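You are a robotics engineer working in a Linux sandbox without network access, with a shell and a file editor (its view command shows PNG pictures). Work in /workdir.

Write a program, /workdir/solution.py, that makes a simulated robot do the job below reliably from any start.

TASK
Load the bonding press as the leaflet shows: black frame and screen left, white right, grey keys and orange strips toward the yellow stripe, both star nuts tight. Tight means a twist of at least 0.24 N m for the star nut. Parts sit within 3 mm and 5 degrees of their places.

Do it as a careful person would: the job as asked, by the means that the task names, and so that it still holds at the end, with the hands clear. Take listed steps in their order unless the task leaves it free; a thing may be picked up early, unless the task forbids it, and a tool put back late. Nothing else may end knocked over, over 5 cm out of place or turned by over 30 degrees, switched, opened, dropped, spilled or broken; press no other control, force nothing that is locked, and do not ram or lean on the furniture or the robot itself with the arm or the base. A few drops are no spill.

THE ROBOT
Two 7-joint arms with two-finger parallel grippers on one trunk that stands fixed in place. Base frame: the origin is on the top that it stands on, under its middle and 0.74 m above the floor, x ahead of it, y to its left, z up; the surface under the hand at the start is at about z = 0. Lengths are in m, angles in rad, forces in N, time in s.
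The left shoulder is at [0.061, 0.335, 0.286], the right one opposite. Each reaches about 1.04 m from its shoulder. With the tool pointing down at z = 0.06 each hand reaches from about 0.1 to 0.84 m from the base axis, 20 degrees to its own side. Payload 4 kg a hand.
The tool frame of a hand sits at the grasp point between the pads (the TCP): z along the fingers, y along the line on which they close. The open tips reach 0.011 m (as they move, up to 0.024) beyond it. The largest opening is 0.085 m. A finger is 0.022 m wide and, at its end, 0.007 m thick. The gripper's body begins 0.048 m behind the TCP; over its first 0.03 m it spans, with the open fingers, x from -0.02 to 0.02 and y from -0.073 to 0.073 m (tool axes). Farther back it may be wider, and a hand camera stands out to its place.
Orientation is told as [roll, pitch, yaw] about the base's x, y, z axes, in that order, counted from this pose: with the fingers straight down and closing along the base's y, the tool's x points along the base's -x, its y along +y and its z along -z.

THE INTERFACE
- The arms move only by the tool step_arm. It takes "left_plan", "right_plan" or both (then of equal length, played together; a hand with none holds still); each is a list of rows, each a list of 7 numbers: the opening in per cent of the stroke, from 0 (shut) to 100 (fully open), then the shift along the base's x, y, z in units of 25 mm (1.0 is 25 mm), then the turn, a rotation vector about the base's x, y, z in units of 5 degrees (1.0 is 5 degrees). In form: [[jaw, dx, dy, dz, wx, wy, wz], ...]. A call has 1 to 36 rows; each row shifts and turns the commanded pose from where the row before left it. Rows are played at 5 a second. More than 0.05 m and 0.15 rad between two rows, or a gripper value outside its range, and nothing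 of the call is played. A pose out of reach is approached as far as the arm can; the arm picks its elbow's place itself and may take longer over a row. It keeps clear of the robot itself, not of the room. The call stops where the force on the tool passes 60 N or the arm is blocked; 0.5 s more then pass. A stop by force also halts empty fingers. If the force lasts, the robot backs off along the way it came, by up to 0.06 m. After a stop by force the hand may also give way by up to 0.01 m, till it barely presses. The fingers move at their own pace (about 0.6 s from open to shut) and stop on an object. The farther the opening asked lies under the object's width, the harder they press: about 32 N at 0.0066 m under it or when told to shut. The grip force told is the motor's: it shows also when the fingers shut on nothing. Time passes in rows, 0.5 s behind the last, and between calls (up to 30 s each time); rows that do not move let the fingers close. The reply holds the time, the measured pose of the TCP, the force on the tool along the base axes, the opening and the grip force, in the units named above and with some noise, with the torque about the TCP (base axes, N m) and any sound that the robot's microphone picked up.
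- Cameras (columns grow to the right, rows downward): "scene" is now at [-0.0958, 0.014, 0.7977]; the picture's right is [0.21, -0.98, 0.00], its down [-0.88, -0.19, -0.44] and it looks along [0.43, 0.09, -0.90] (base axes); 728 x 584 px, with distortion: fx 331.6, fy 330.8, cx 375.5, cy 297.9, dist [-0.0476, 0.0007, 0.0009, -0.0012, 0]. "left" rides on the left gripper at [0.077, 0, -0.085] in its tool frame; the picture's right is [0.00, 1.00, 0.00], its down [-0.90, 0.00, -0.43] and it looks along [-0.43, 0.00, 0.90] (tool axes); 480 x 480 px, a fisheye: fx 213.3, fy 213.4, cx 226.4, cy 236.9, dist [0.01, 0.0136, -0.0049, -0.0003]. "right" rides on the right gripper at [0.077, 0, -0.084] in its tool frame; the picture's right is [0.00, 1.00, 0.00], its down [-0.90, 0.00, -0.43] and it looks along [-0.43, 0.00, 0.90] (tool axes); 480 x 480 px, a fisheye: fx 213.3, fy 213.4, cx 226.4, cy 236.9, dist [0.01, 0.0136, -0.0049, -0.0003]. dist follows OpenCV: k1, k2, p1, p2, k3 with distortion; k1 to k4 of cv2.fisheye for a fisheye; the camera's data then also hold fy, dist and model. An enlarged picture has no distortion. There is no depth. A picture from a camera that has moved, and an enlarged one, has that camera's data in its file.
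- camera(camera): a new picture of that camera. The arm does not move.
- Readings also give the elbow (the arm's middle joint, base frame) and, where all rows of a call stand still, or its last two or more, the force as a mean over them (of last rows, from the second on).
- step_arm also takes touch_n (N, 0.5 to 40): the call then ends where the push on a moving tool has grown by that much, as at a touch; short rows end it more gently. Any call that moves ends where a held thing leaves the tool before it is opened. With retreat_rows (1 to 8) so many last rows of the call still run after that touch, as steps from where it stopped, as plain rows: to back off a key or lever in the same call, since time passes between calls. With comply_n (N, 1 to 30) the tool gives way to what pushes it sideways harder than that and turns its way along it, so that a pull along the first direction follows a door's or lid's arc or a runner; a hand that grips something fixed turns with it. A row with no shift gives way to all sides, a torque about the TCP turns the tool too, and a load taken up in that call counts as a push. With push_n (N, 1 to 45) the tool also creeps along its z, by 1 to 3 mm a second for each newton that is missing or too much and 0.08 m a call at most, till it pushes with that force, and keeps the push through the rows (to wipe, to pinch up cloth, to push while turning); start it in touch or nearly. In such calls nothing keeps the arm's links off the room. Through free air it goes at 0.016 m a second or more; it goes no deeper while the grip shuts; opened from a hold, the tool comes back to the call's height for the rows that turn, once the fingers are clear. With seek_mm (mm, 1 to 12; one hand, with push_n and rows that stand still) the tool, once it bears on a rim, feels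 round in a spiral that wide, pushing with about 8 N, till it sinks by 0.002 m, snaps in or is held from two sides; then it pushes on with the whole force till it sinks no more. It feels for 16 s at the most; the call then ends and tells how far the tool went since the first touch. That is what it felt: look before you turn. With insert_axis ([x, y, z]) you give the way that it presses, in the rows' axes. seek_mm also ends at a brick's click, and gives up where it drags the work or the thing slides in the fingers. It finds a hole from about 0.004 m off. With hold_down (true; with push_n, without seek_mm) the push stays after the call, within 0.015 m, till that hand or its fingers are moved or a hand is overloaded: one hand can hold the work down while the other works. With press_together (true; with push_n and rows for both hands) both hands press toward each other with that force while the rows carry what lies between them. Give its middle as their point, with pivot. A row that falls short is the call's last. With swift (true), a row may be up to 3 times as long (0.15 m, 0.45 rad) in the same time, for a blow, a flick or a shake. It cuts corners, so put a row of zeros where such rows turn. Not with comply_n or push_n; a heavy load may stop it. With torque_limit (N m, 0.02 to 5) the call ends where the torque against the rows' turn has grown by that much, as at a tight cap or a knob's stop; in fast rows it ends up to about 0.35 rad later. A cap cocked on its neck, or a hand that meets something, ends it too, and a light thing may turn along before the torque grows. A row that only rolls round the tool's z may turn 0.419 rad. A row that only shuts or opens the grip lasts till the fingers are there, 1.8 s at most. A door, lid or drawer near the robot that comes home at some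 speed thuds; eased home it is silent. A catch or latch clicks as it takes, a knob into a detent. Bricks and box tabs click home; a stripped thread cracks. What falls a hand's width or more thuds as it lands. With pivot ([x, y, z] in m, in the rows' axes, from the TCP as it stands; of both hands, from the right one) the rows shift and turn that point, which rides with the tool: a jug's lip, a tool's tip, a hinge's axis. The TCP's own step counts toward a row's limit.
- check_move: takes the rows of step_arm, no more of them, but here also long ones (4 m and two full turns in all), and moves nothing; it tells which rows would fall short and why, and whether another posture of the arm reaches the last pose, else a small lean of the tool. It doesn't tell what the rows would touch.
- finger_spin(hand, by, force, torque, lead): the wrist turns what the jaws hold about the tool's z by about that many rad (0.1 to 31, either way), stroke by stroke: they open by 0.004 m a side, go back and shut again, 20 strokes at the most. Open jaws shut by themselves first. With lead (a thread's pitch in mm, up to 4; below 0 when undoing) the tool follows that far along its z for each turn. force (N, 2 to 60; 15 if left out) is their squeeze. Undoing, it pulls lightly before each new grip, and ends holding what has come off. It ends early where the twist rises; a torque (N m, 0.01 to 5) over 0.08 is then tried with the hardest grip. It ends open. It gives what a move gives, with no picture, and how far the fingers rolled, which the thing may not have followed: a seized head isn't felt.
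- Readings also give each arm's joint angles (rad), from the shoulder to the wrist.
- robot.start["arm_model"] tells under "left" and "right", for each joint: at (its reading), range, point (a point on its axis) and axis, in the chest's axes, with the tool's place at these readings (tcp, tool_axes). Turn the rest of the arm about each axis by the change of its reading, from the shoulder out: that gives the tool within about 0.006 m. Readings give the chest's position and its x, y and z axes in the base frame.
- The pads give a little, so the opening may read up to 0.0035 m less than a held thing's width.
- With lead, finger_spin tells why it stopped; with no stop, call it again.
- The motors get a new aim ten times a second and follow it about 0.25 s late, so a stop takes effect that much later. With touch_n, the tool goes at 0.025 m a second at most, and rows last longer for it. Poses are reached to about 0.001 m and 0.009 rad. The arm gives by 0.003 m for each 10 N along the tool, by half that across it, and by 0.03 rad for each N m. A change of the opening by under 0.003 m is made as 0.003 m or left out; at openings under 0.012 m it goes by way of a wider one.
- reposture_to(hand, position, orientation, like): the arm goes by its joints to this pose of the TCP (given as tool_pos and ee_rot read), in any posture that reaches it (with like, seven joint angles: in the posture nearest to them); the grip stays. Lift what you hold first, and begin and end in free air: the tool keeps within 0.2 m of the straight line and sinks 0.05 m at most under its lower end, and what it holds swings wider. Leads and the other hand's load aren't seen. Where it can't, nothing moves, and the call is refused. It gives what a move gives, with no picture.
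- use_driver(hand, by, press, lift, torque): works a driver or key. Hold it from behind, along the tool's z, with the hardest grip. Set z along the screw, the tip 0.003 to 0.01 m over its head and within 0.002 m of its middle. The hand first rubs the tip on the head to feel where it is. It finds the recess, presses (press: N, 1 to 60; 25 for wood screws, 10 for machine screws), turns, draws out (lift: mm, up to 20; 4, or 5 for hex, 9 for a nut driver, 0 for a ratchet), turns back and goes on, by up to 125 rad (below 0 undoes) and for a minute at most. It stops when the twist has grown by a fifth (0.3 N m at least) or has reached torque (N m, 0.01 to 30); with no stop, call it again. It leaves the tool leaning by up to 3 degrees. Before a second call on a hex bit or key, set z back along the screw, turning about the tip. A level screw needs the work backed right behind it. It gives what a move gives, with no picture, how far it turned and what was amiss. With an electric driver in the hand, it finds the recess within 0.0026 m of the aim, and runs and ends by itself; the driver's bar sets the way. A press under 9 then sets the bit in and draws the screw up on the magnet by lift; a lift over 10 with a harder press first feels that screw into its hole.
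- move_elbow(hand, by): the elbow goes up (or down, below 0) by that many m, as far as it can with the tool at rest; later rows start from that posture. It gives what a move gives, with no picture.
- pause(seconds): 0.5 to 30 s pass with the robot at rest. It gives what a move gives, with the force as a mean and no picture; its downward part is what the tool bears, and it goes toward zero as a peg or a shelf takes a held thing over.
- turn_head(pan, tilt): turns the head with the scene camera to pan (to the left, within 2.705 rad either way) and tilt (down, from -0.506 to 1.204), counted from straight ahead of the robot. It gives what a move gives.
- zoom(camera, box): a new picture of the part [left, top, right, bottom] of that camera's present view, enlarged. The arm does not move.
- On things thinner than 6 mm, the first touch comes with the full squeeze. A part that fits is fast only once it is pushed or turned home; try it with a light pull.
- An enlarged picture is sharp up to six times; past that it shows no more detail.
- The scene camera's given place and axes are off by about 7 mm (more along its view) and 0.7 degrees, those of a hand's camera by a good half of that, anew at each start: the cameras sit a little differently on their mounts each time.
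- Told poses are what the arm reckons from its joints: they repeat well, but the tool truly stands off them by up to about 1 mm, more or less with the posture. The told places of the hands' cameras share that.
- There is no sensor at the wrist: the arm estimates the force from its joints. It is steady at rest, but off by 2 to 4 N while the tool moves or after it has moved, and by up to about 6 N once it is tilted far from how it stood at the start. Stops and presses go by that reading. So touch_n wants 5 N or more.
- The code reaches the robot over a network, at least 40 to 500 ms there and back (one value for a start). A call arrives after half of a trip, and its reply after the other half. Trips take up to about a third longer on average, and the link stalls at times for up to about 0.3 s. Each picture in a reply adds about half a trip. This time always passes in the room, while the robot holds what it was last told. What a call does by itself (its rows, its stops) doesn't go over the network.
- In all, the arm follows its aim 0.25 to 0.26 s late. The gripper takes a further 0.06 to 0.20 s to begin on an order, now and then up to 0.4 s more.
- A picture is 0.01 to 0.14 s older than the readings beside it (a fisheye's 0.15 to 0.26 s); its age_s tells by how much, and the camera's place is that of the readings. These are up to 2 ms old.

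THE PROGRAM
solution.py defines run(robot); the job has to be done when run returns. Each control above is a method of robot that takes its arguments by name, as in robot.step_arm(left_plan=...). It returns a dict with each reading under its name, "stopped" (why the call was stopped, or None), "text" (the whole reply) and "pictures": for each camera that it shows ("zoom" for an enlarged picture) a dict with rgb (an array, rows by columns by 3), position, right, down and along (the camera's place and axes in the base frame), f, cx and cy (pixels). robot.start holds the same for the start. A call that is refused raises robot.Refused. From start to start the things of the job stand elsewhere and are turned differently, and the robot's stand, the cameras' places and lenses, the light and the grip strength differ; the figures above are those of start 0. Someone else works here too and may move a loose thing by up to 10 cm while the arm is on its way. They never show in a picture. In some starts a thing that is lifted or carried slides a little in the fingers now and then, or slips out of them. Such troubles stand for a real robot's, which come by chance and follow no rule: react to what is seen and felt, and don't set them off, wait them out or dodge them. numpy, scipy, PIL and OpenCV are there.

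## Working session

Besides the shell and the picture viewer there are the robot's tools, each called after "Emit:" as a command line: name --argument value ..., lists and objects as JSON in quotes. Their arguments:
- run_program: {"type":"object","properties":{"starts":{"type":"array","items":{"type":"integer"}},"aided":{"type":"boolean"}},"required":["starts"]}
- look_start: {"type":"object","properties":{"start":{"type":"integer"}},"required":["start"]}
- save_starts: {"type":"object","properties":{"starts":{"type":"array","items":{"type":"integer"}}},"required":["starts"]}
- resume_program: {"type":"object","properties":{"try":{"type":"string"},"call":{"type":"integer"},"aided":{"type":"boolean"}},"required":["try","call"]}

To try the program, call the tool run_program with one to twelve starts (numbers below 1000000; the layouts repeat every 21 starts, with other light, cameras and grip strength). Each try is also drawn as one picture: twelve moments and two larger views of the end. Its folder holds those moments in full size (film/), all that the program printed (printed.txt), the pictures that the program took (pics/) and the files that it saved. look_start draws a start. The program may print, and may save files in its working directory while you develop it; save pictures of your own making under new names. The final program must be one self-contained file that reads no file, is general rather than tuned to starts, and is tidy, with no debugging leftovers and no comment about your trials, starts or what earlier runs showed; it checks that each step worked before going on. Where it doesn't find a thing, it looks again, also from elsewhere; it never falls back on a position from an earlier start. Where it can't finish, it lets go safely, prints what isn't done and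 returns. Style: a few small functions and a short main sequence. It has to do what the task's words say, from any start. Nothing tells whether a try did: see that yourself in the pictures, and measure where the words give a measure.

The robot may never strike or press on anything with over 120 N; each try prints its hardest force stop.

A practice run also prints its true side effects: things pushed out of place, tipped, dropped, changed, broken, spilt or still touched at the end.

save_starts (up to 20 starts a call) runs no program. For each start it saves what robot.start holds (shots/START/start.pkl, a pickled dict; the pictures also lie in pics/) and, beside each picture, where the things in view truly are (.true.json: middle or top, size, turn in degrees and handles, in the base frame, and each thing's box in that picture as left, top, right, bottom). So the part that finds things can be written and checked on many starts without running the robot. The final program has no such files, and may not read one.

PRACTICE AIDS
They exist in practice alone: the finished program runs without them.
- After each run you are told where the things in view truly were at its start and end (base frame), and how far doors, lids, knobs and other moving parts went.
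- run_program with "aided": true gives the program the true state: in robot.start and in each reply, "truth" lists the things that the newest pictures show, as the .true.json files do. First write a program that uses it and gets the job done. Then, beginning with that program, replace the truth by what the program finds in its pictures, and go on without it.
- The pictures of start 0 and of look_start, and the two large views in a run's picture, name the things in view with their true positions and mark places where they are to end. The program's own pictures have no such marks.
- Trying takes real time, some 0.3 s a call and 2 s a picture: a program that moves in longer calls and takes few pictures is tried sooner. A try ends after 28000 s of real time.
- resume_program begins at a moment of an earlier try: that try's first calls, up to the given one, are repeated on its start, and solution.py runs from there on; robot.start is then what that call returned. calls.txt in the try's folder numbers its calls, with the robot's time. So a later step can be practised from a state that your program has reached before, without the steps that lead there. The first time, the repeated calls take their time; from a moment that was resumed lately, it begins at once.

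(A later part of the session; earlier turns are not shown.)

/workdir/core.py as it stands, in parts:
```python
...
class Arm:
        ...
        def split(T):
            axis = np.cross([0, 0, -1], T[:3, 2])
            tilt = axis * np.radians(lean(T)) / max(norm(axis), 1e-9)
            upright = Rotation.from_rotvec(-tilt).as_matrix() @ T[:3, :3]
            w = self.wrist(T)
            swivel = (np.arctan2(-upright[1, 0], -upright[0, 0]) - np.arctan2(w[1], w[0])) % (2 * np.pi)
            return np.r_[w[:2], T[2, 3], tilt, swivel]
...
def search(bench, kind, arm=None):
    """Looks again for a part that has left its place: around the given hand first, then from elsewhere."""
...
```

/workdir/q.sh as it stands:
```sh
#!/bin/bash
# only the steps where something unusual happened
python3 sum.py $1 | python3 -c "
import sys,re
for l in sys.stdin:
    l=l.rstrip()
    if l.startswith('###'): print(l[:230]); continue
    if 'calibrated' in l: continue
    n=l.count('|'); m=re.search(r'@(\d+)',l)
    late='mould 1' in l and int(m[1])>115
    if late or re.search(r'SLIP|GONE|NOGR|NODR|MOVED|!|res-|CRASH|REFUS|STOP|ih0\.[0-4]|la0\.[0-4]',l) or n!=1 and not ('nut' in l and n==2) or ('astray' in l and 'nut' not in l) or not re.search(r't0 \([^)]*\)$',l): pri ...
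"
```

```bash
cd /workdir; ./q.sh 036 260 | cut -c1-260 | sed -E "s/\['The press is loaded and both nuts are tight.', //"; cat x_tq.py | head -40; grep -l "TQ\|MEAN" runs/*/printed.txt | head
```

```text
### runs/036_start21 'END [1337.6, 605] real 701 s cpu 45']
 black frame 1 @140 |L17/t-20 SLIP@153 found@162 |L29/t-20 s0.1 OK [258 201 27] -90.0 t0 (-0.8 -0.3 -0.0)
 block -1 @415 |R1/t-0 MOVED |R0/t-0 s0.7 OK [259 98 48] -90.0 t0 (0.7 0.2 0.4)
### runs/036_start22 'END [1538.5, 811] real 828 s cpu 84']
 white frame -1 @180 |L24/t-20 s-0.6 astray |L2/t-0 s0.1 OK [257 98 27] -90.0 t0 (0.1 -0.3 -0.3)
 black screen 1 @247 |L14/t5 SLIP@265 found@273 |R30/t-0 NOGRASP |R36/t-0 MISSED |L8/t-20/drag NODRAG |L31/t-20 MOVED |L25/t-5 s-0.7 astray OK [258 202 31] -90.0 t0 (-0.3 -0.1 0.4)
 pad 1 @390 |R1/t-0 SLIP@405 found@413 |R5/t-0 s0.2 OK [259 202 35] -90.0 t0 (0.8 -0.5 -0.3)
 block -1 @510 |R1/t-0 MOVED |R1/t-0 s-0.1 OK [259 99 48] -90.0 t0 (0.8 0.5 0.1)
 bar 0 @548 |L0/t-0/drag |R0/t-0 s0.3 OK [258 151 64] -90.0 t0 (1.2 -0.4 0.6)
 nut 1 @598 |L0/t-0 GONE found@613 |L13/t5 GONE found@626 |L16/t5 la0.54#155 s0.3 astray |R3/t-0 s0.2 spin spin spin res+ OK [258 272 80] -62.0 t0 (-0.1 -0.9 0.2)
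 nut -1 @706 |R9/t20 s0.1 astray |R0/t-0 SLIP@753 found@762 |R4/t-0 s-0.7 spin spin spin res+ OK [258 28 80] -65.0 t0 (-0.5 -0.6 -0.7)
### runs/036_start24 'END [1419.0, 612] real 735 s cpu 48']
 black screen 1 @206 |L14/t5 SLIP@224 found@232 |R3/t-0 OK [258 201 32] -91.0 t1 (0.2 -0.7 1.5) OK [258 201 31] -90.0 t0 (0.2 -0.8 0.9)
 pad -1 @332 |R38/t-40 MOVED |L12/t-0 s0.3 OK [259 97 35] -90.0 t0 (0.7 -1.2 -0.2)
 block -1 @406 |R1/t-0 GONE found@420 |R0/t-0 s0.3 OK [258 98 48] -90.0 t0 (-1.1 -0.4 -0.3)
### runs/036_start25 'END [1335.0, 612] real 703 s cpu 43']
### runs/036_start28 'END [1649.5, 833] real 848 s cpu 75']
 black frame 1 @140 |L1/t-0 SLIP@155 found@163 |L25/t-25 s0.8 OK [259 -98 27] -90.0 t0 (1.2 -0.0 0.4)
 pad 1 @318 |R26/t-30 ih0.39#86 ih0.4#88 s9.7! ih0.41#90 ih0.4#92 s9.9! ih0.4#94 ih0.38#96 s9.8! ih0.41#98 ih0.39#100 s9.9! ih0.4#102 ih0.41#104 s10.2! ih0.42#106 ih0.41#108 s9.7! ih0.39#110 ih0.41#112 s-1.6 astray |R25/t-25 SLIP@452 found@461 |R10/t-10 s-0.2 
 pad -1 @492 |R16/t-20 SLIP@505 found@513 |L8/t-5 s-0.0 OK [ 259 -203 35] -90.0 t0 (0.5 -0.8 -0.5)
 bar 0 @613 |R3/t-0 SLIP@624 found@632 |L4/t-0 s0.1 OK [ 258 -151 64] -90.0 t0 (-1.2 -0.3 0.5)
 nut 1 @664 |L0/t-0 GONE found@678 |L4/t-10 s0.7 astray |L0/t-0 s-0.0 spin spin spin res+ OK [258 -28 80] 118.0 t0 (0.5 -0.1 0.2)
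### runs/036_start30 'END [1241.6, 566] real 690 s cpu 47']
### runs/036_start31 'END [1228.4, 604] real 685 s cpu 50']
### runs/036_start36 'END [1211.5, 587] real 679 s cpu 46']
 pad -1 @330 |R29/t-35 s3.5! s-0.3 astray |R3/t-0 OK [258 -1 35] -91.0 t0 (-0.1 0.2 -0.1)
### runs/036_start37 'END [1347.5, 610] real 721 s cpu 53']
 bar 0 @431 |R1/t-0 s-0.5 astray |R0/t-0 OK [258 151 64] -90.0 t0 (1.1 -0.0 0.7)
### runs/036_start38 'END [1256.2, 639] real 699 s cpu 60']
 pad -1 @345 |R21/t-25 MOVED |R16/t-15 s-0.4 OK [259 98 35] -90.0 t0 (-0.1 0.2 -0.4)
 block 1 @385 |R2/t-0 MOVED |R2/t-0 s0.3 OK [259 201 48] -90.0 t0 (0.1 -0.5 -0.5)
 block -1 @422 |R1/t-0 MOVED |R1/t-0 s0.5 OK [259 98 47] -90.0 t0 (0.1 0.1 -0.2)
 bar 0 @459 |R0/t-0/drag |R0/t-0 s-0.6 OK [258 150 64] -90.0 t0 (-0.6 -0.2 -0.3)
### runs/036_start39 'END [1361.1, 601] real 716 s cpu 62']
 nut -1 @508 |R3/t5 s-0.1 astray |L3/t-0 GONE found@556 |L5/t-0 s-0.4 spin spin spin res+ OK [ 258 -272 80] 118.0 t0 (0.5 0.5 -0.9)
### runs/036_start40 'END [1339.0, 629] real 739 s cpu 68']
 block -1 @413 |R11/t20/drag GONE found@427 |R0/t-0 s0.9 OK [ 259 -101 48] 90.0 t0 (0.8 0.3 0.4)
 bar 0 @459 |R0/t-0 s-1.3 astray |L0/t-0 OK [258 -49 64] -90.0 t0 (0.6 -0.2 0.8)
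def _run0(robot):
    def nut():
        r = robot.camera(camera="right")
        return [t["yaw"] for t in r["truth"] if t["name"] == "star nut"]
    def go(jaw, deg, n, **k):
        r = robot.step_arm(right_plan=[[jaw, 0, 0, 0, 0, 0, deg / 5]] * n, **k)
        print(f"jaw {jaw} deg {deg}x{n} {k} yaw {np.degrees(r['right_ee_rot'][2]):.1f} j7 {r['right_joint angles'][6]} tq {r['right_torque']} w {r['right_grip_width']} f {r['right_gripper_force']} nut {nut()} | {r['stopped']}")
    print(nut())
    go(60, -3, 10, torque_limit=.2); go(60, 3, 10, torque_limit=.2); go(60, -3, 10, torque_limit=.1); go(60, 3, 10, torque_limit=.1)
    go(0, 0, 4)
    for tq in (.2, .3, .4, .5, .6, .7, .8):
        go(0, -1, 20, torque_limit=tq)
        go(60, 0, 3); go(60, 2, 2); go(0, 0, 4)
    for i in range(12):
        go(0, 1, 3, torque_limit=.25)
    for i in range(14):
        go(0, -1, 3, torque_limit=.25)
    for tq in (.3, .4, .5, .6):
        go(60, 0, 3); go(0, 0, 4)
        go(0, -1, 20, torque_limit=tq)
```

```bash
cd /workdir && python3 - <<'E'
import glob,re,numpy as np
R=[]
for f in sorted(glob.glob('runs/0[23]*/printed.txt')):
    L=open(f).read().split('\n')
    for i,l in enumerate(L):
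        if 'resists -> True' in l and 'truth [' in l:
            a=float(re.search(r'\] ([-0-9.]+) t',l)[1]); sq=float(re.search(r'squeeze ([0-9.]+)',L[i-2])[1]); t0=float(L[i-2].split()[-1]); t1=float(L[i-1].split()[-1])
            R.append((sq,(a-30)%60+30,t1,t0))
R=np.array(R); print(len(R))
for lo,hi in((0,25),(25,29),(29,33),(33,38),(38,50)):
    r=R[(R[:,0]>=lo)&(R[:,0]<hi)]
    if len(r): print(lo,hi,len(r),'angle',r[:,1].mean().round(1),r[:,1].min(),r[:,1].max(),'tq',r[:,2].mean().round(2),r[:,2].std().round(2),'zero',r[:,3].mean().round(2),r[:,3].std().round(2))
E
```

```text
73
0 25 11 angle 60.9 58.0 64.0 tq 0.26 0.15 zero -0.05 0.12
25 29 10 angle 60.5 56.0 65.0 tq 0.37 0.24 zero 0.02 0.09
29 33 19 angle 58.2 55.0 63.0 tq 0.34 0.12 zero -0.01 0.14
33 38 9 angle 57.0 53.0 61.0 tq 0.49 0.15 zero 0.09 0.08
38 50 24 angle 49.6 45.0 54.0 tq 0.46 0.25 zero -0.03 0.12
```

```bash
cd /workdir && ls && cat build.sh && wc -l src/*.py && cat src/a_geom.py src/b_parts.py
```

```text
ba.py
ba1.py
ba2.py
base0.py
build.sh
core.py
core_bak.py
dev.py
e1.py
ed.py
kin0.py
lg.py
meas0.py
meas1.py
mont.py
p1.py
p2.py
p3.py
p4.py
p5.py
pics
q.sh
q2.sh
rect.py
runs
shots
show.sh
solution.py
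src
src_020
src_022
src_027
src_036
start0
sum.py
t1.py
t10.py
t11.py
t12.py
t13.py
t14.py
t15.py
t16.py
t17.py
t18.py
t19.py
t2.py
t20.py
t21.py
t22.py
t23.py
t3.py
t4.py
t5.py
t6.py
t7.py
t8.py
t9.py
tplan.py
tv.py
tv2.py
view
x_bar.py
x_cfg.py
x_drop.py
x_lean.py
x_probe.py
x_resume.py
x_tight.py
x_tq.py
#!/bin/bash
cd /workdir
python3 - "$@" <<'P'
import glob,sys
parts=[open(f).read().strip('\n') for f in sorted(glob.glob('src/[a-z]_*.py'))]
s='\n\n\n'.join(parts)+'\n'
open('core.py','w').write(s)
for extra in sys.argv[1:]:
    s+='\n\n'+open(extra).read()
open('solution.py','w').write(s)
P
   56 src/a_geom.py
  131 src/b_parts.py
  158 src/c_vision.py
  177 src/d_arm.py
  759 src/e_job.py
 1281 total
"""Loads the bonding press in the leaflet's order: moulds, frames, screens, pads, blocks, bar, nuts.

Lengths are in mm and angles in degrees, except where the robot is spoken to. Poses are 4 x 4
matrices in the base frame. A part's origin is the middle of its underside and its x runs along
it, away from the keys or the orange strip; the press's x points away from the yellow stripe.
"""
import itertools
from dataclasses import dataclass, replace

import cv2
import numpy as np
from numpy.linalg import inv, norm
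from scipy.optimize import least_squares
from scipy.spatial.transform import Rotation


# ---------------------------------------------------------------- poses

def pose(x=0, y=0, z=0, yaw=0, pitch=0, roll=0):
    T = np.eye(4)
    T[:3, :3] = Rotation.from_euler("xyz", [roll, pitch, yaw], degrees=True).as_matrix()
    T[:3, 3] = x, y, z
    return T


def unpose(T):
    """x, y, z, yaw, pitch, roll of a pose."""
    return np.r_[T[:3, 3], Rotation.from_matrix(T[:3, :3]).as_euler("xyz", degrees=True)[::-1]]


def apply(T, points):
    return np.asarray(points, float) @ T[:3, :3].T + T[:3, 3]


def raised(T, dz):
    return pose(z=dz) @ T


def wrap(angle, period=360):
    return (angle + period / 2) % period - period / 2


def apart(A, B):
    """Distance between two poses as seen from above."""
    return norm(A[:2, 3] - B[:2, 3])


def lean(T):
    return np.degrees(np.arccos(min(1, abs(T[2, 2]))))


def corners(box):
    return np.array(list(itertools.product(*np.reshape(box, (3, 2)))), float)


DOWN = pose(pitch=180)
# ---------------------------------------------------------------- the parts

LIGHT, DARK, EITHER = (1 / 3, 1 / 3, 1 / 3), (-1 / 3, -1 / 3, -1 / 3), (0, 0, 0)
GREEN, RED, BLUE, AMBER = (-1, 1, -.2), (1, -.5, -.5), (-.7, 0, .7), (.6, .1, -.7)
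NOT_GREEN = (.5, -1, .5)


def side(a, b, z, tone, drop=0, step=4):
    """Samples of an edge that has the part on its left: rows of point, outward normal, height
    of the face below the edge, and the tone by which the inside differs from the outside."""
    a, b = np.array(a, float), np.array(b, float)
    n = max(2, round(norm(b - a) / step))
    dx, dy = (b - a) / norm(b - a)
    return [[*(a + (b - a) * (i + .5) / n), z, dy, -dx, 0, drop, *tone] for i in range(n)]


def rect(x0, x1, y0, y1, z, tone, drop=0, step=4, trim=1):
    ends = [((x0 + trim, y0), (x1 - trim, y0)), ((x1, y0 + trim), (x1, y1 - trim)),
            ((x1 - trim, y1), (x0 + trim, y1)), ((x0, y1 - trim), (x0, y0 + trim))]
    return [row for a, b in ends if np.dot(np.subtract(b, a), np.subtract(b, a)) > 1
            for row in side(a, b, z, tone, drop, step)]


def ring(x, y, r, z, tone, n=12, drop=0, lobe=0):
    a = (np.arange(n) + .5) * 2 * np.pi / n
    radius, slope = r + lobe * np.cos(6 * a), -6 * lobe * np.sin(6 * a)
    out = a - np.arctan2(slope, radius)
    return [[x + q * np.cos(b), y + q * np.sin(b), z, np.cos(c), np.sin(c), 0, drop, *tone]
            for q, b, c in zip(radius, a, out)]


def fourfold(rows):
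    """The rows together with their mirror images in x and y."""
    return [list(np.multiply(row, [sx, sy, 1, sx, sy, 1, 1, 1, 1, 1]))
            for sx in (1, -1) for sy in (1, -1) for row in rows]


def frame_edges(white, close):
    """From close by the metal plate may mirror a lamp, so there the strip tells black from white."""
    marks = DARK if white else LIGHT
    strip = AMBER if not close else (.1, -.4, -.6) if white else (.8, .2, 0)
    return (rect(-56.6, -44.4, -18.2, 18.2, 5, strip, step=2 if close else 2.5) + ring(50.5, 13.1, 5.5, 5, marks)
            + rect(-40.5, 40.5, -21.25, 21.25, 5, EITHER if close else marks, step=7 if close else 4)
            + (rect(-61.9, 61.9, -29.35, 29.35, 6.4, LIGHT, 6.4, step=12, trim=8) if white else []))


def screen_edges(white):
    marks = DARK if white else LIGHT
    return ([row for y in (-16, 0, 16) for row in rect(-54.6, -48.55, y - 4.55, y + 4.55, 4.2, marks, step=2)]
            + side((56, -11), (56, 11), 4.2, marks, step=2) + side((54.55, 11), (54.55, -11), 4.2, marks, step=2)
            + rect(-43, 45, -25, 25, 4.2, DARK if white else EITHER, step=6 if white else 12)
            + rect(-60, 60, -27.5, 27.5, 4, LIGHT if white else EITHER, 4, step=8 if white else 16, trim=6))


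@dataclass(eq=False)
class Kind:
    """What the program knows about one kind of thing."""
    name: str
    edges: list
    boxes: list                 # its solid, as x0, x1, y0, y1, z0, z1
    turn: float = 360           # the smallest turn that leaves it looking the same
    marks: list = None          # the edges by which it is spotted from afar, if they are others
    coarse: float = 3           # the size of its features from afar
    shown: float = .5           # the share of its edges that a picture should show
    contrast: float = .15       # the least that its edges usually show
    store: float = 0            # height of its underside where it is kept
    width: float = 0            # across the place where it is gripped
    pinch: float = 8            # how far under that width the jaws are sent
    tips: float = 0             # height of the fingertips over its underside in the grip
    slide: float = 0            # how far from its middle it may be gripped
    seat: float = 0             # height of its underside in the press
    entry: float = 0            # how far over the seat it first meets the press
    early: float = 0            # how far over the seat the hand's way down ends
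    tumbles: tuple = ()         # tilts and turns about its own z in which it may come to rest after a fall

    def __post_init__(self):
        self.edges = np.array(self.edges, float)
        self.marks = np.array(self.marks or [row for row in self.edges if any(row[7:])], float)
        self.hull = np.vstack([corners(box) for box in self.boxes])
        self.noun, self.plain, self.looks = self.name.split()[-1], self, [self]

    def add_faint_look(self, marks):
        """Adds how it shows on a ground of its own shade, where its outline may be lighter or darker."""
        edges = [[*row[:7], *EITHER] if row[6] else row for row in self.edges]
        self.looks.append(replace(self, edges=edges, marks=marks, coarse=2.5, contrast=.06))
        self.looks[-1].plain = self


PLATE, POST, NEST = 16, 122.4, 52       # the press: height of its plate, y of its posts and of its moulds
PRESS = Kind("press",
             rect(-83, -74, -130.8, 130.8, PLATE, AMBER, step=6) + rect(-85, 85, -140, 140, PLATE, EITHER, step=5)
             + fourfold(ring(60, 126, 4.25, PLATE, EITHER)),
             [(-85, 85, -140, 140, 0, PLATE)]
             + [(-r, r, y - r, y + r, 0, top) for y in (POST, -POST) for r, top in ((8, 57), (4, 87))])
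MOULD = Kind("mould",
             fourfold(side((36, 28.1), (0, 28.1), 8.2, GREEN, 8.2) + side((70.1, 0), (70.1, 10), 8.2, GREEN, 8.2)
                      + side((69, 36.1), (41, 36.1), 27.6, GREEN, 27.6, 3) + side((70.1, 13), (70.1, 35), 27.6, GREEN, 27.6, 3)
                      + side((40.2, 35.5), (40.2, 32), 27.6, GREEN, 27.6))
             + ring(40.1, 0, 3.2, 8.2, NOT_GREEN) + ring(-40.1, 0, 3.2, 8.2, NOT_GREEN),
             [(-70, 70, -28, 28, 0, 8)]
             + [(*sorted((sx * x, sx * 70)), *sorted((sy * y, sy * 36)), 0, 27.5)
                for sx in (1, -1) for sy in (1, -1) for x, y in ((40.3, 30), (62.5, 12))],
             turn=180, coarse=4, contrast=.09, width=56, tips=1, slide=18, seat=PLATE, entry=6)
BLACK_FRAME, WHITE_FRAME = (
    Kind(name + " frame", frame_edges(name == "white", True), [(-61.5, 61.5, -29, 29, 0, 5)],
         marks=frame_edges(name == "white", False), coarse=2, contrast=.15,
         store=14, width=58, tips=-2, slide=18, seat=24, entry=20) for name in ("black", "white"))
BLACK_SCREEN, WHITE_SCREEN = (
    Kind(name + " screen", screen_edges(name == "white"), [(-60, 60, -27.5, 27.5, 0, 4)], coarse=1.5, contrast=.12,
         store=14, width=55, pinch=4, tips=-1, slide=18, seat=29, entry=15, early=2.4) for name in ("black", "white"))
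PAD = Kind("pad", rect(-61, 61, -28.5, 28.5, 5, RED, 5, step=3, trim=2), [(-61, 61, -28.5, 28.5, 0, 5)],
           turn=180, contrast=.25, store=14, width=57, pinch=4, tips=-.5, slide=18, seat=33, entry=11)
BLOCK = Kind("block", rect(-61, 61, -28.5, 28.5, 7, BLUE, 7, step=3, trim=2),
             [(-61, 61, -28.5, 28.5, 0, 7), (-20, 20, -12, 12, 7, 20)],
             turn=180, width=24, tips=9.5, seat=37.8, entry=6)
HOLES = ring(POST, 0, 5, 12, DARK, 24) + ring(-POST, 0, 5, 12, DARK, 24)
BAR = Kind("bar", fourfold(side((136, 12), (0, 12), 12, EITHER, step=8) + side((137, 0), (137, 11), 12, EITHER, step=1.5)) + HOLES,
           [(-137, 137, -12, 12, 0, 12)], turn=180, marks=rect(-137, 137, -12, 12, 12, DARK, 12, step=8) + HOLES,
           shown=.7, contrast=.07, width=24, tips=3, seat=58, entry=29, tumbles=((90, 0),))
BORE = ring(0, 0, 4.3, 19.6, DARK, 20)
NUT = Kind("nut", ring(0, 0, 17, 18.9, DARK, 72, drop=10.7, lobe=2) + BORE, [(-14, 14, -14, 14, 0, 19)],
           turn=60, contrast=.2, width=34, pinch=11, tips=7, seat=70, entry=17, early=8, tumbles=((46, 0), (90, 0), (90, 30)))
UPTURNED_NUT = Kind("nut", ring(0, 0, 17, 11.6, DARK, 72, drop=10.7, lobe=2) + ring(0, 0, 8.5, 19.6, EITHER, 36) + BORE,
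                    [(-14, 14, -14, 14, 0, 11), (-6, 6, -6, 6, 11, 19)],
                    turn=60, contrast=.12, width=17.5, tips=12.5, entry=4, tumbles=((90, 0), (90, 30)))
BAR.add_faint_look(rect(-137, 137, -12, 12, 12, EITHER, step=12) + HOLES)
NUT.add_faint_look(BORE)
UPTURNED_NUT.add_faint_look(BORE)
PRESS_WITH_MOULDS = Kind("loaded press",
                         [*PRESS.edges, *(row + [0, y, PLATE, *[0] * 7] for y in (NEST, -NEST) for row in MOULD.edges)],
                         PRESS.boxes, contrast=.1)
```

```bash
cd /workdir && cat src/c_vision.py
```

```text
# ---------------------------------------------------------------- seeing

FLAT = (30, 30, .3, 15, .05, .05)       # leeway of a fit: x, y, z, yaw, pitch, roll


class View:
    """A picture with its camera's pose and the solids that may stand in its way."""

    def __init__(self, picture, T=None, solids=()):
        self.lens, self.solids = picture, list(solids)
        self.rgb = cv2.GaussianBlur(picture["rgb"].astype(np.float32), (0, 0), .7)
        self.T = told_camera(picture) if T is None else T

    def project(self, points):
        p, c = self.lens, apply(inv(self.T), points)
        xy = c[:, :2] / np.maximum(c[:, 2:], 1)
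        r = norm(xy, axis=1, keepdims=True) + 1e-9
        k = p.get("dist")
        if p.get("model") == "fisheye":
            t = np.arctan(r)
            xy = xy / r * t * np.polyval([*k[::-1], 1], np.minimum(t, 1.3) ** 2)
        elif k is not None:
            swap = xy[:, ::-1] * xy
            xy = (xy * np.polyval([k[4], k[1], k[0], 1], np.minimum(r, 1.8) ** 2)
                  + 2 * swap * [k[2], k[3]] + (r ** 2 + 2 * xy ** 2) * [k[3], k[2]])
        return xy * [p["f"], p.get("fy", p["f"])] + [p["cx"] - .5, p["cy"] - .5]

    def inside(self, uv, margin=4):
        h, w = self.rgb.shape[:2]
        ok = np.all((uv > margin) & (uv < [w - margin, h - margin]), axis=1)
        if self.lens.get("model") == "fisheye":
            ok &= norm(uv - [self.lens["cx"], self.lens["cy"]], axis=1) < .49 * w - margin
        return ok

    def hidden(self, points, solids=()):
        out = np.zeros(len(points), bool)
        for T, box in [*self.solids, *solids]:
            eye = apply(inv(T), self.T[:3, 3])
            ray = apply(inv(T), points) - eye + 1e-9
            t = (np.reshape(box, (3, 2)).T[:, None] - eye) / ray
            enter, leave = t.min(0).max(1), t.max(0).min(1)
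            out |= (enter < leave) & (enter > 0) & (enter < .99)
        return out

    def sample(self, uv):
        uv = uv.astype(np.float32)
        return cv2.remap(self.rgb, uv[..., 0], uv[..., 1], cv2.INTER_LINEAR, borderMode=cv2.BORDER_REPLICATE)

    def plan(self, area, z, cell):
        """The area (x0, x1, y0, y1) at height z as seen from above, and which cells are in sight."""
        x, y = np.meshgrid(np.arange(*area[:2], cell), np.arange(*area[2:], cell), indexing="ij")
        points = np.c_[x.ravel(), y.ravel(), np.full(x.size, z)]
        uv = self.project(points)
        return self.sample(uv.reshape(*x.shape, 2)), self.inside(uv).reshape(x.shape)


def told_camera(picture):
    T = np.eye(4)
    T[:3, :3] = Rotation.from_matrix(np.c_[picture["right"], picture["down"], picture["along"]]).as_matrix()
    T[:3, 3] = np.multiply(picture["position"], 1000)
    return T


def solid(kind, T):
    return [(T, box) for box in kind.boxes]


def find_edges(view, kind, T, reach):
    """Looks within reach of each edge sample in sight for the edge in the picture. Gives the
    samples, their directions and offsets in pixels, pixels per mm and the edges' strengths."""
    points, out, drop, tone = np.split(kind.edges, [3, 6, 7], axis=1)
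    facing = np.sum((apply(inv(T), view.T[:3, 3]) - points) * out, axis=1, keepdims=True) > 0
    points = points - facing * drop * [0, 0, 1]
    uv = view.project(apply(T, points))
    ok = view.inside(uv) & ~view.hidden(apply(T, points + .5 * out + [0, 0, .3]), solid(kind, T))
    if not ok.any():
        return None
    points, out, tone, uv = points[ok], out[ok], tone[ok], uv[ok]
    along = view.project(apply(T, points + .1 * np.cross([0, 0, 1], out))) - uv
    scale = norm(along, axis=1) * 10
    along /= norm(along, axis=1, keepdims=True)
    across = along[:, ::-1] * [1, -1]
    across *= np.sign(np.sum(across * (view.project(apply(T, points + .1 * out)) - uv), axis=1))[:, None]
    pitch = np.maximum(reach * scale, 2.5) / 10
    steps = np.arange(-12, 13) * pitch[:, None]
    profile = np.mean([view.sample((uv + s * along * np.minimum(scale, 4)[:, None])[:, None]
                                   + steps[..., None] * across[:, None]) for s in (-.6, -.3, 0, .3, .6)], axis=0)
    jump = (profile[:, :-2] - profile[:, 2:]) / (profile.mean((1, 2)) + 25)[:, None, None]
    signed = np.einsum("nsc,nc->ns", jump, tone)
    answer = np.where(tone.any(axis=1)[:, None], signed, norm(jump, axis=2) / 1.7)
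    answer /= np.minimum(pitch, 1)[:, None]
    peak = (answer[:, 1:-1] >= answer[:, :-2]) & (answer[:, 1:-1] > answer[:, 2:])
    merit = np.sqrt(np.maximum(answer[:, 1:-1], 0)) * peak * np.exp(-(np.arange(-10, 11) / 12) ** 2)
    rows, best = np.arange(len(uv)), merit.argmax(1) + 1
    a, b, c = (answer[rows, best + d] for d in (-1, 0, 1))
    offset = (best - 11 + np.clip((a - c) / (2 * np.minimum(a - 2 * b + c, -1e-9)), -1, 1)) * pitch
    return points, across, offset, scale, np.where(merit.max(1) > 0, b, 0)


def fit(views, kind, start, leeway=FLAT, reach=5):
    """Draws the pose onto the edges in the pictures. Gives it with the share of edges that match."""
    x, leeway = np.zeros(6), np.array(leeway, float)
    for reach in np.geomspace(reach, .6, 7):
        T = start @ pose(*x)
        nudged = [start @ pose(*(x + d)) for d in np.eye(6) * .01]
        found = []
        for view in views:
            edges = find_edges(view, kind, T, reach)
            if edges:
                points, across, offset, scale, strength = edges
                uv = view.project(apply(T, points))
                J = np.transpose([np.sum((view.project(apply(N, points)) - uv) * across, 1) * 100 for N in nudged])
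                found.append(np.c_[J, offset, scale, strength])
        if sum(map(len, found)) < .15 * len(kind.edges):
            return start, 0
        J, (offset, scale, strength) = np.vstack(found)[:, :6], np.vstack(found)[:, 6:].T
        step = np.zeros(6)
        for spread in (1, .6, .4, .3):
            miss = (offset - J @ step) / np.maximum(spread * reach * scale, .5)
            weight = strength ** 2 / (strength ** 2 + kind.contrast ** 2) / (1 + miss ** 2) ** 2
            step = np.linalg.solve((J.T * weight) @ J + np.diag(leeway ** -2.), (J.T * weight) @ offset - x / leeway ** 2)
        x += step
    match = (abs(offset - J @ step) < np.maximum(.8, .3 * scale)) * np.clip(2 * strength / kind.contrast - 1, 0, 1)
    return start @ pose(*x), match.sum() / max(len(match), kind.shown * len(kind.edges))


def spot(view, kind, area, z, count=4):
    """The likeliest poses of a thing that lies flat at height z within the area."""
    cell = min(kind.coarse, 2.5)
    reach = np.abs(kind.hull[:, :2]).max()
    pad = int(norm(kind.hull[:, :2], axis=1).max() / cell) + 3
    origin = np.array(area[::2]) - pad * cell
    wide = np.add(area, np.array([-1, 1, -1, 1]) * pad * cell)
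    rgb, seen = view.plan(wide, z + np.median(kind.marks[:, 2] - kind.marks[:, 6] / 2), cell)
    level = cv2.GaussianBlur(np.log(rgb + 25), (0, 0), .8 * kind.coarse / cell)
    gx, gy = (g * seen[..., None] * kind.coarse / cell for g in np.gradient(level, axis=(0, 1)))
    edges = kind.marks[np.linspace(0, len(kind.marks) - 1, 70).astype(int)]
    answers, (h, w) = {}, np.subtract(seen.shape, 2 * pad)
    best, best_yaw = np.zeros((h, w), np.int16), np.zeros((h, w))
    for yaw in np.linspace(0, kind.turn, int(kind.turn * reach / 100 / kind.coarse), endpoint=False):
        turn, total = pose(yaw=yaw), np.zeros((h, w), np.int16)
        for (i, j, _), (nx, ny, _), tone in zip(np.rint(apply(turn, edges[:, :3]) / cell).astype(int) + pad,
                                                apply(turn, edges[:, 3:6]), edges[:, 7:]):
            key = (round(np.arctan2(ny, nx) * 8 / np.pi) % 16, *tone)
            if key not in answers:
                a = key[0] * np.pi / 8
                g = -(gx * np.float32(np.cos(a)) + gy * np.float32(np.sin(a)))
                g = g @ tone.astype(np.float32) if tone.any() else norm(g, axis=2) / 1.7
                answers[key] = (100 * g / (abs(g) + .08)).astype(np.int16)
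            total += answers[key][i:i + h, j:j + w]
        better = total > best
        best[better], best_yaw[better] = total[better], yaw
    poses = []
    for _ in range(count):
        i, j = np.unravel_index(best.argmax(), best.shape)
        poses.append(pose(*(origin + (np.array([i, j]) + pad) * cell), z, best_yaw[i, j]))
        cv2.circle(best, (int(j), int(i)), int(20 / cell), 0, -1)
    return poses
```

```bash
cd /workdir && cat src/d_arm.py
```

```text
# ---------------------------------------------------------------- an arm

STROKE, TRAVEL = 85.3, 135              # the largest opening; height of the tool on its ways
UPPER, FORE, HAND = 420.8, 314.3, 309.5


def tip_reach(opening):
    """How far the fingertips stand out past the tool's origin."""
    return 24.2 - .00272 * (opening - 16) ** 2


def hand_solid(T, opening):
    half, tip = opening / 2, tip_reach(opening)
    finger = [(-11, 11, half, half + 7.5, tip - 38, tip), (-9, 9, half, half + 14, tip - 44, tip - 8),
              (-20, 20, half - 8, half + 10, -80, tip - 43), (-14, 14, half, half + 33, tip - 75, tip - 43)]
    mirrored = [(x0, x1, -y1, -y0, z0, z1) for x0, x1, y0, y1, z0, z1 in finger]
    body = [(-20, 20, -70, 70, -100, tip - 75), (-64, 40, -38, 38, -140, -66), (-48, 48, -48, 48, -360, -140),
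            (60, 102, -18, 18, -125, -87), (40, 88, -47, 47, -200, -135)]
    return [(T, box) for box in finger + mirrored + body]


def gap(these, those):
    """The least distance between two sets of boxes, below 0 where they overlap."""
    def widest(a, b):
        points = np.array([apply(T, corners(box)) for T, box in b])
        local = np.array([apply(inv(T), points) for T, _ in a])
        limits = np.reshape([box for _, box in a], (-1, 1, 3, 2))
        return np.maximum(local.min(2) - limits[..., 1], limits[..., 0] - local.max(2)).max(2)
    return np.maximum(widest(these, those), widest(those, these).T).min()


class Arm:
    def __init__(self, robot, name):
        self.robot, self.name, self.sign = robot, name, 1 if name == "left" else -1
        start = robot.start
        points = np.array(start["arm_model"][name]["point"]) + start["chest position"]
        self.shoulder = np.r_[points[0, :2], points[1, 2]] * 1000
        self.aim, self.opening = None, STROKE
        self.take(start)
        self.mount = inv(self.T) @ told_camera(robot.camera(camera=name)["pictures"][name])

    def take(self, reply):
        """Notes a reply's readings. The aim follows the tool, unless that only gives under a push.
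        Tells whether the call ran to its end."""
        roll, pitch, yaw = np.degrees(reply[self.name + "_ee_rot"])
        self.T = pose(*np.multiply(reply[self.name + "_tool_pos"], 1000), yaw, pitch, roll) @ DOWN
        self.joints = np.array(reply[self.name + "_joint angles"])
        self.width = reply[self.name + "_grip_width"] * 1000
        self.squeeze = reply[self.name + "_gripper_force"]
        self.reply = reply
        off = np.inf if self.aim is None else np.abs(unpose(inv(self.aim) @ self.T) / [.7, .7, .7, .45, .45, .45]).max()
        bears = not reply["stopped"] and norm(reply[self.name + "_wrist_force"]) > 7
        if off > (12 if bears else 1):
            self.aim = self.T
        return not reply["stopped"]

    def wrist(self, T):
        return T[:3, 3] - HAND * T[:3, 2] - self.shoulder

    def posture(self, T):
        """Joint angles for a tool pose with the elbow up, and how freely the arm moves there (0 to 1)."""
        w = self.wrist(T)
        bearing = np.arctan2(w[1], w[0])
        elbow = np.arccos(np.clip((w @ w - UPPER ** 2 - FORE ** 2) / (2 * UPPER * FORE), -1, 1))
        lift = np.arctan2(norm(w[:2]), w[2]) - np.arctan2(FORE * np.sin(elbow), UPPER + FORE * np.cos(elbow))
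        W = Rotation.from_euler("ZY", [bearing, lift + elbow]).as_matrix().T @ T[:3, :3] * [-1, -1, 1]
        twist = np.arctan(W[1, 2] / (W[0, 2] + 1e-9))
        W = Rotation.from_euler("z", -twist).as_matrix() @ W
        bend, roll = np.arctan2(W[0, 2], W[2, 2]), np.arctan2(W[1, 0], W[1, 1])
        s = self.sign
        room = min((2.5 - elbow) / .12, (elbow - .3) / .5, (2.92 - abs(roll)) / .4, (1.95 - abs(bend)) / .2,
                   (1.2 - abs(twist)) / .5, (2 - abs(bearing)) / .2, 1)
        return np.array([-s * bearing, lift, 0, elbow, s * twist, bend, s * roll]), room

    def play(self, poses, **options):
        """Runs the tool through the poses, one row each."""
        for first in range(0, len(poses), 36):
            rows = []
            for T in poses[first:first + 36]:
                turn = Rotation.from_matrix(T[:3, :3] @ self.aim[:3, :3].T).as_rotvec(degrees=True)
                rows.append([100 * self.opening / STROKE, *(T - self.aim)[:3, 3] / 25, *turn / 5])
                self.aim = T
            if not self.take(self.robot.step_arm(**{self.name + "_plan": np.array(rows).tolist()}, **options)):
                return False
        return True

    def line(self, goal, step=20, **options):
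        """A straight move. Tells whether it got there."""
        start = self.aim
        turn = Rotation.from_matrix(goal[:3, :3] @ start[:3, :3].T).as_rotvec()
        n = int(max(norm((goal - start)[:3, 3]) / step, norm(turn) / .1)) + 1
        poses = []
        for t in np.arange(1, n + 1) / n:
            T = start + t * (goal - start)
            T[:3, :3] = Rotation.from_rotvec(t * turn).as_matrix() @ start[:3, :3]
            poses.append(T)
        return self.play(poses, **options) and self.at(goal)

    def at(self, goal):
        off = unpose(inv(goal) @ self.T)
        return norm(off[:3]) < 4 and norm(off[3:]) < 2

    def poised(self, goal):
        """Whether the tool is at the goal with the arm in the expected posture."""
        return self.at(goal) and np.abs(self.joints - self.posture(goal)[0]).max() < .6

    def way(self, start, goal):
        """Poses along a line that skirts the shoulder, turning the way round that the wrist allows."""
        def split(T):
            axis = np.cross([0, 0, -1], T[:3, 2])
            tilt = axis * np.radians(lean(T)) / max(norm(axis), 1e-9)
            upright = Rotation.from_rotvec(-tilt).as_matrix() @ T[:3, :3]
            w = self.wrist(T)
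            swivel = (np.arctan2(-upright[1, 0], -upright[0, 0]) - np.arctan2(w[1], w[0])) % (2 * np.pi)
            return np.r_[w[:2], T[2, 3], tilt, swivel]
        a, b = split(start), split(goal)
        nearest = min(260, norm(a[:2]), norm(b[:2]))
        poses = [start]
        for t in np.linspace(0, 1, 301)[1:]:
            x, y, z, *tilt, swivel = a + t * (b - a)
            T = pose(yaw=np.degrees(np.arctan2(y, x) + swivel)) @ DOWN
            T[:3, :3] = Rotation.from_rotvec(tilt).as_matrix() @ T[:3, :3]
            T[:2, 3] = np.multiply((x, y), max(1, nearest / np.hypot(x, y))) + self.shoulder[:2] + HAND * T[:2, 2]
            T[2, 3] = z
            step = inv(poses[-1]) @ T
            if t == 1 or norm(step[:3, 3]) > 28 or Rotation.from_matrix(step[:3, :3]).magnitude() > .11:
                poses.append(T)
        return poses[1:]

    def reposture(self, T):
        self.aim = T
        try:
            self.take(self.robot.reposture_to(
                hand=self.name, position=(T[:3, 3] / 1000).tolist(), like=self.posture(T)[0].tolist(),
                orientation=np.radians(unpose(T @ DOWN)[:2:-1]).tolist()))
        except self.robot.Refused:
            self.aim = self.T

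    def travel(self, goal, height=TRAVEL):
        """Up, across and down to the goal. Tells whether it got there."""
        if self.aim[2, 3] < height - 1 and not self.line(raised(self.aim, height - self.aim[2, 3])):
            return False
        over = raised(goal, max(0, height - goal[2, 3]))
        if not self.play(self.way(self.aim, over)):
            return False
        if not self.poised(over):
            self.reposture(over)
        return self.at(over) and (over[2, 3] == goal[2, 3] or self.line(goal))

    def jaws(self, opening):
        self.opening = float(np.clip(opening, 0, STROKE))
        self.play([self.aim] * 3)

    def holds(self, kind):
        return self.squeeze > 4 and self.opening + 1 < self.width and -5.5 < self.width - kind.width < 4.5

    def view(self, solids=(), zoom=None):
        """The hand camera's picture, or its enlargement around the points given as zoom."""
        self.take(self.robot.pause(seconds=.5))
        if zoom is None:
            picture = self.robot.camera(camera=self.name)["pictures"][self.name]
        else:
            picture = enlarge(self.robot, self.name, View(self.robot.start["pictures"][self.name], self.T @ self.mount), zoom)
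        return View(picture, self.T @ self.mount, [*solids, *hand_solid(self.T, self.width)])


def enlarge(robot, camera, whole, points):
    uv, size = whole.project(points), np.array(whole.rgb.shape[1::-1])
    half = np.clip(np.max(np.ptp(uv, axis=0) / size) * .54, 1 / 12, .45) * size
    middle = np.clip((uv.min(0) + uv.max(0)) / 2, half, size - half)
    return robot.zoom(camera=camera, box=[int(v) for v in (*(middle - half), *(middle + half))])["pictures"]["zoom"]


def surround(kind, T, margin):
    """The corners of a thing's outline, widened by the margin."""
    low, high = kind.hull.min(0) - [margin, margin, 0], kind.hull.max(0) + [margin, margin, 0]
    return apply(T, corners(np.c_[low, high]))
```

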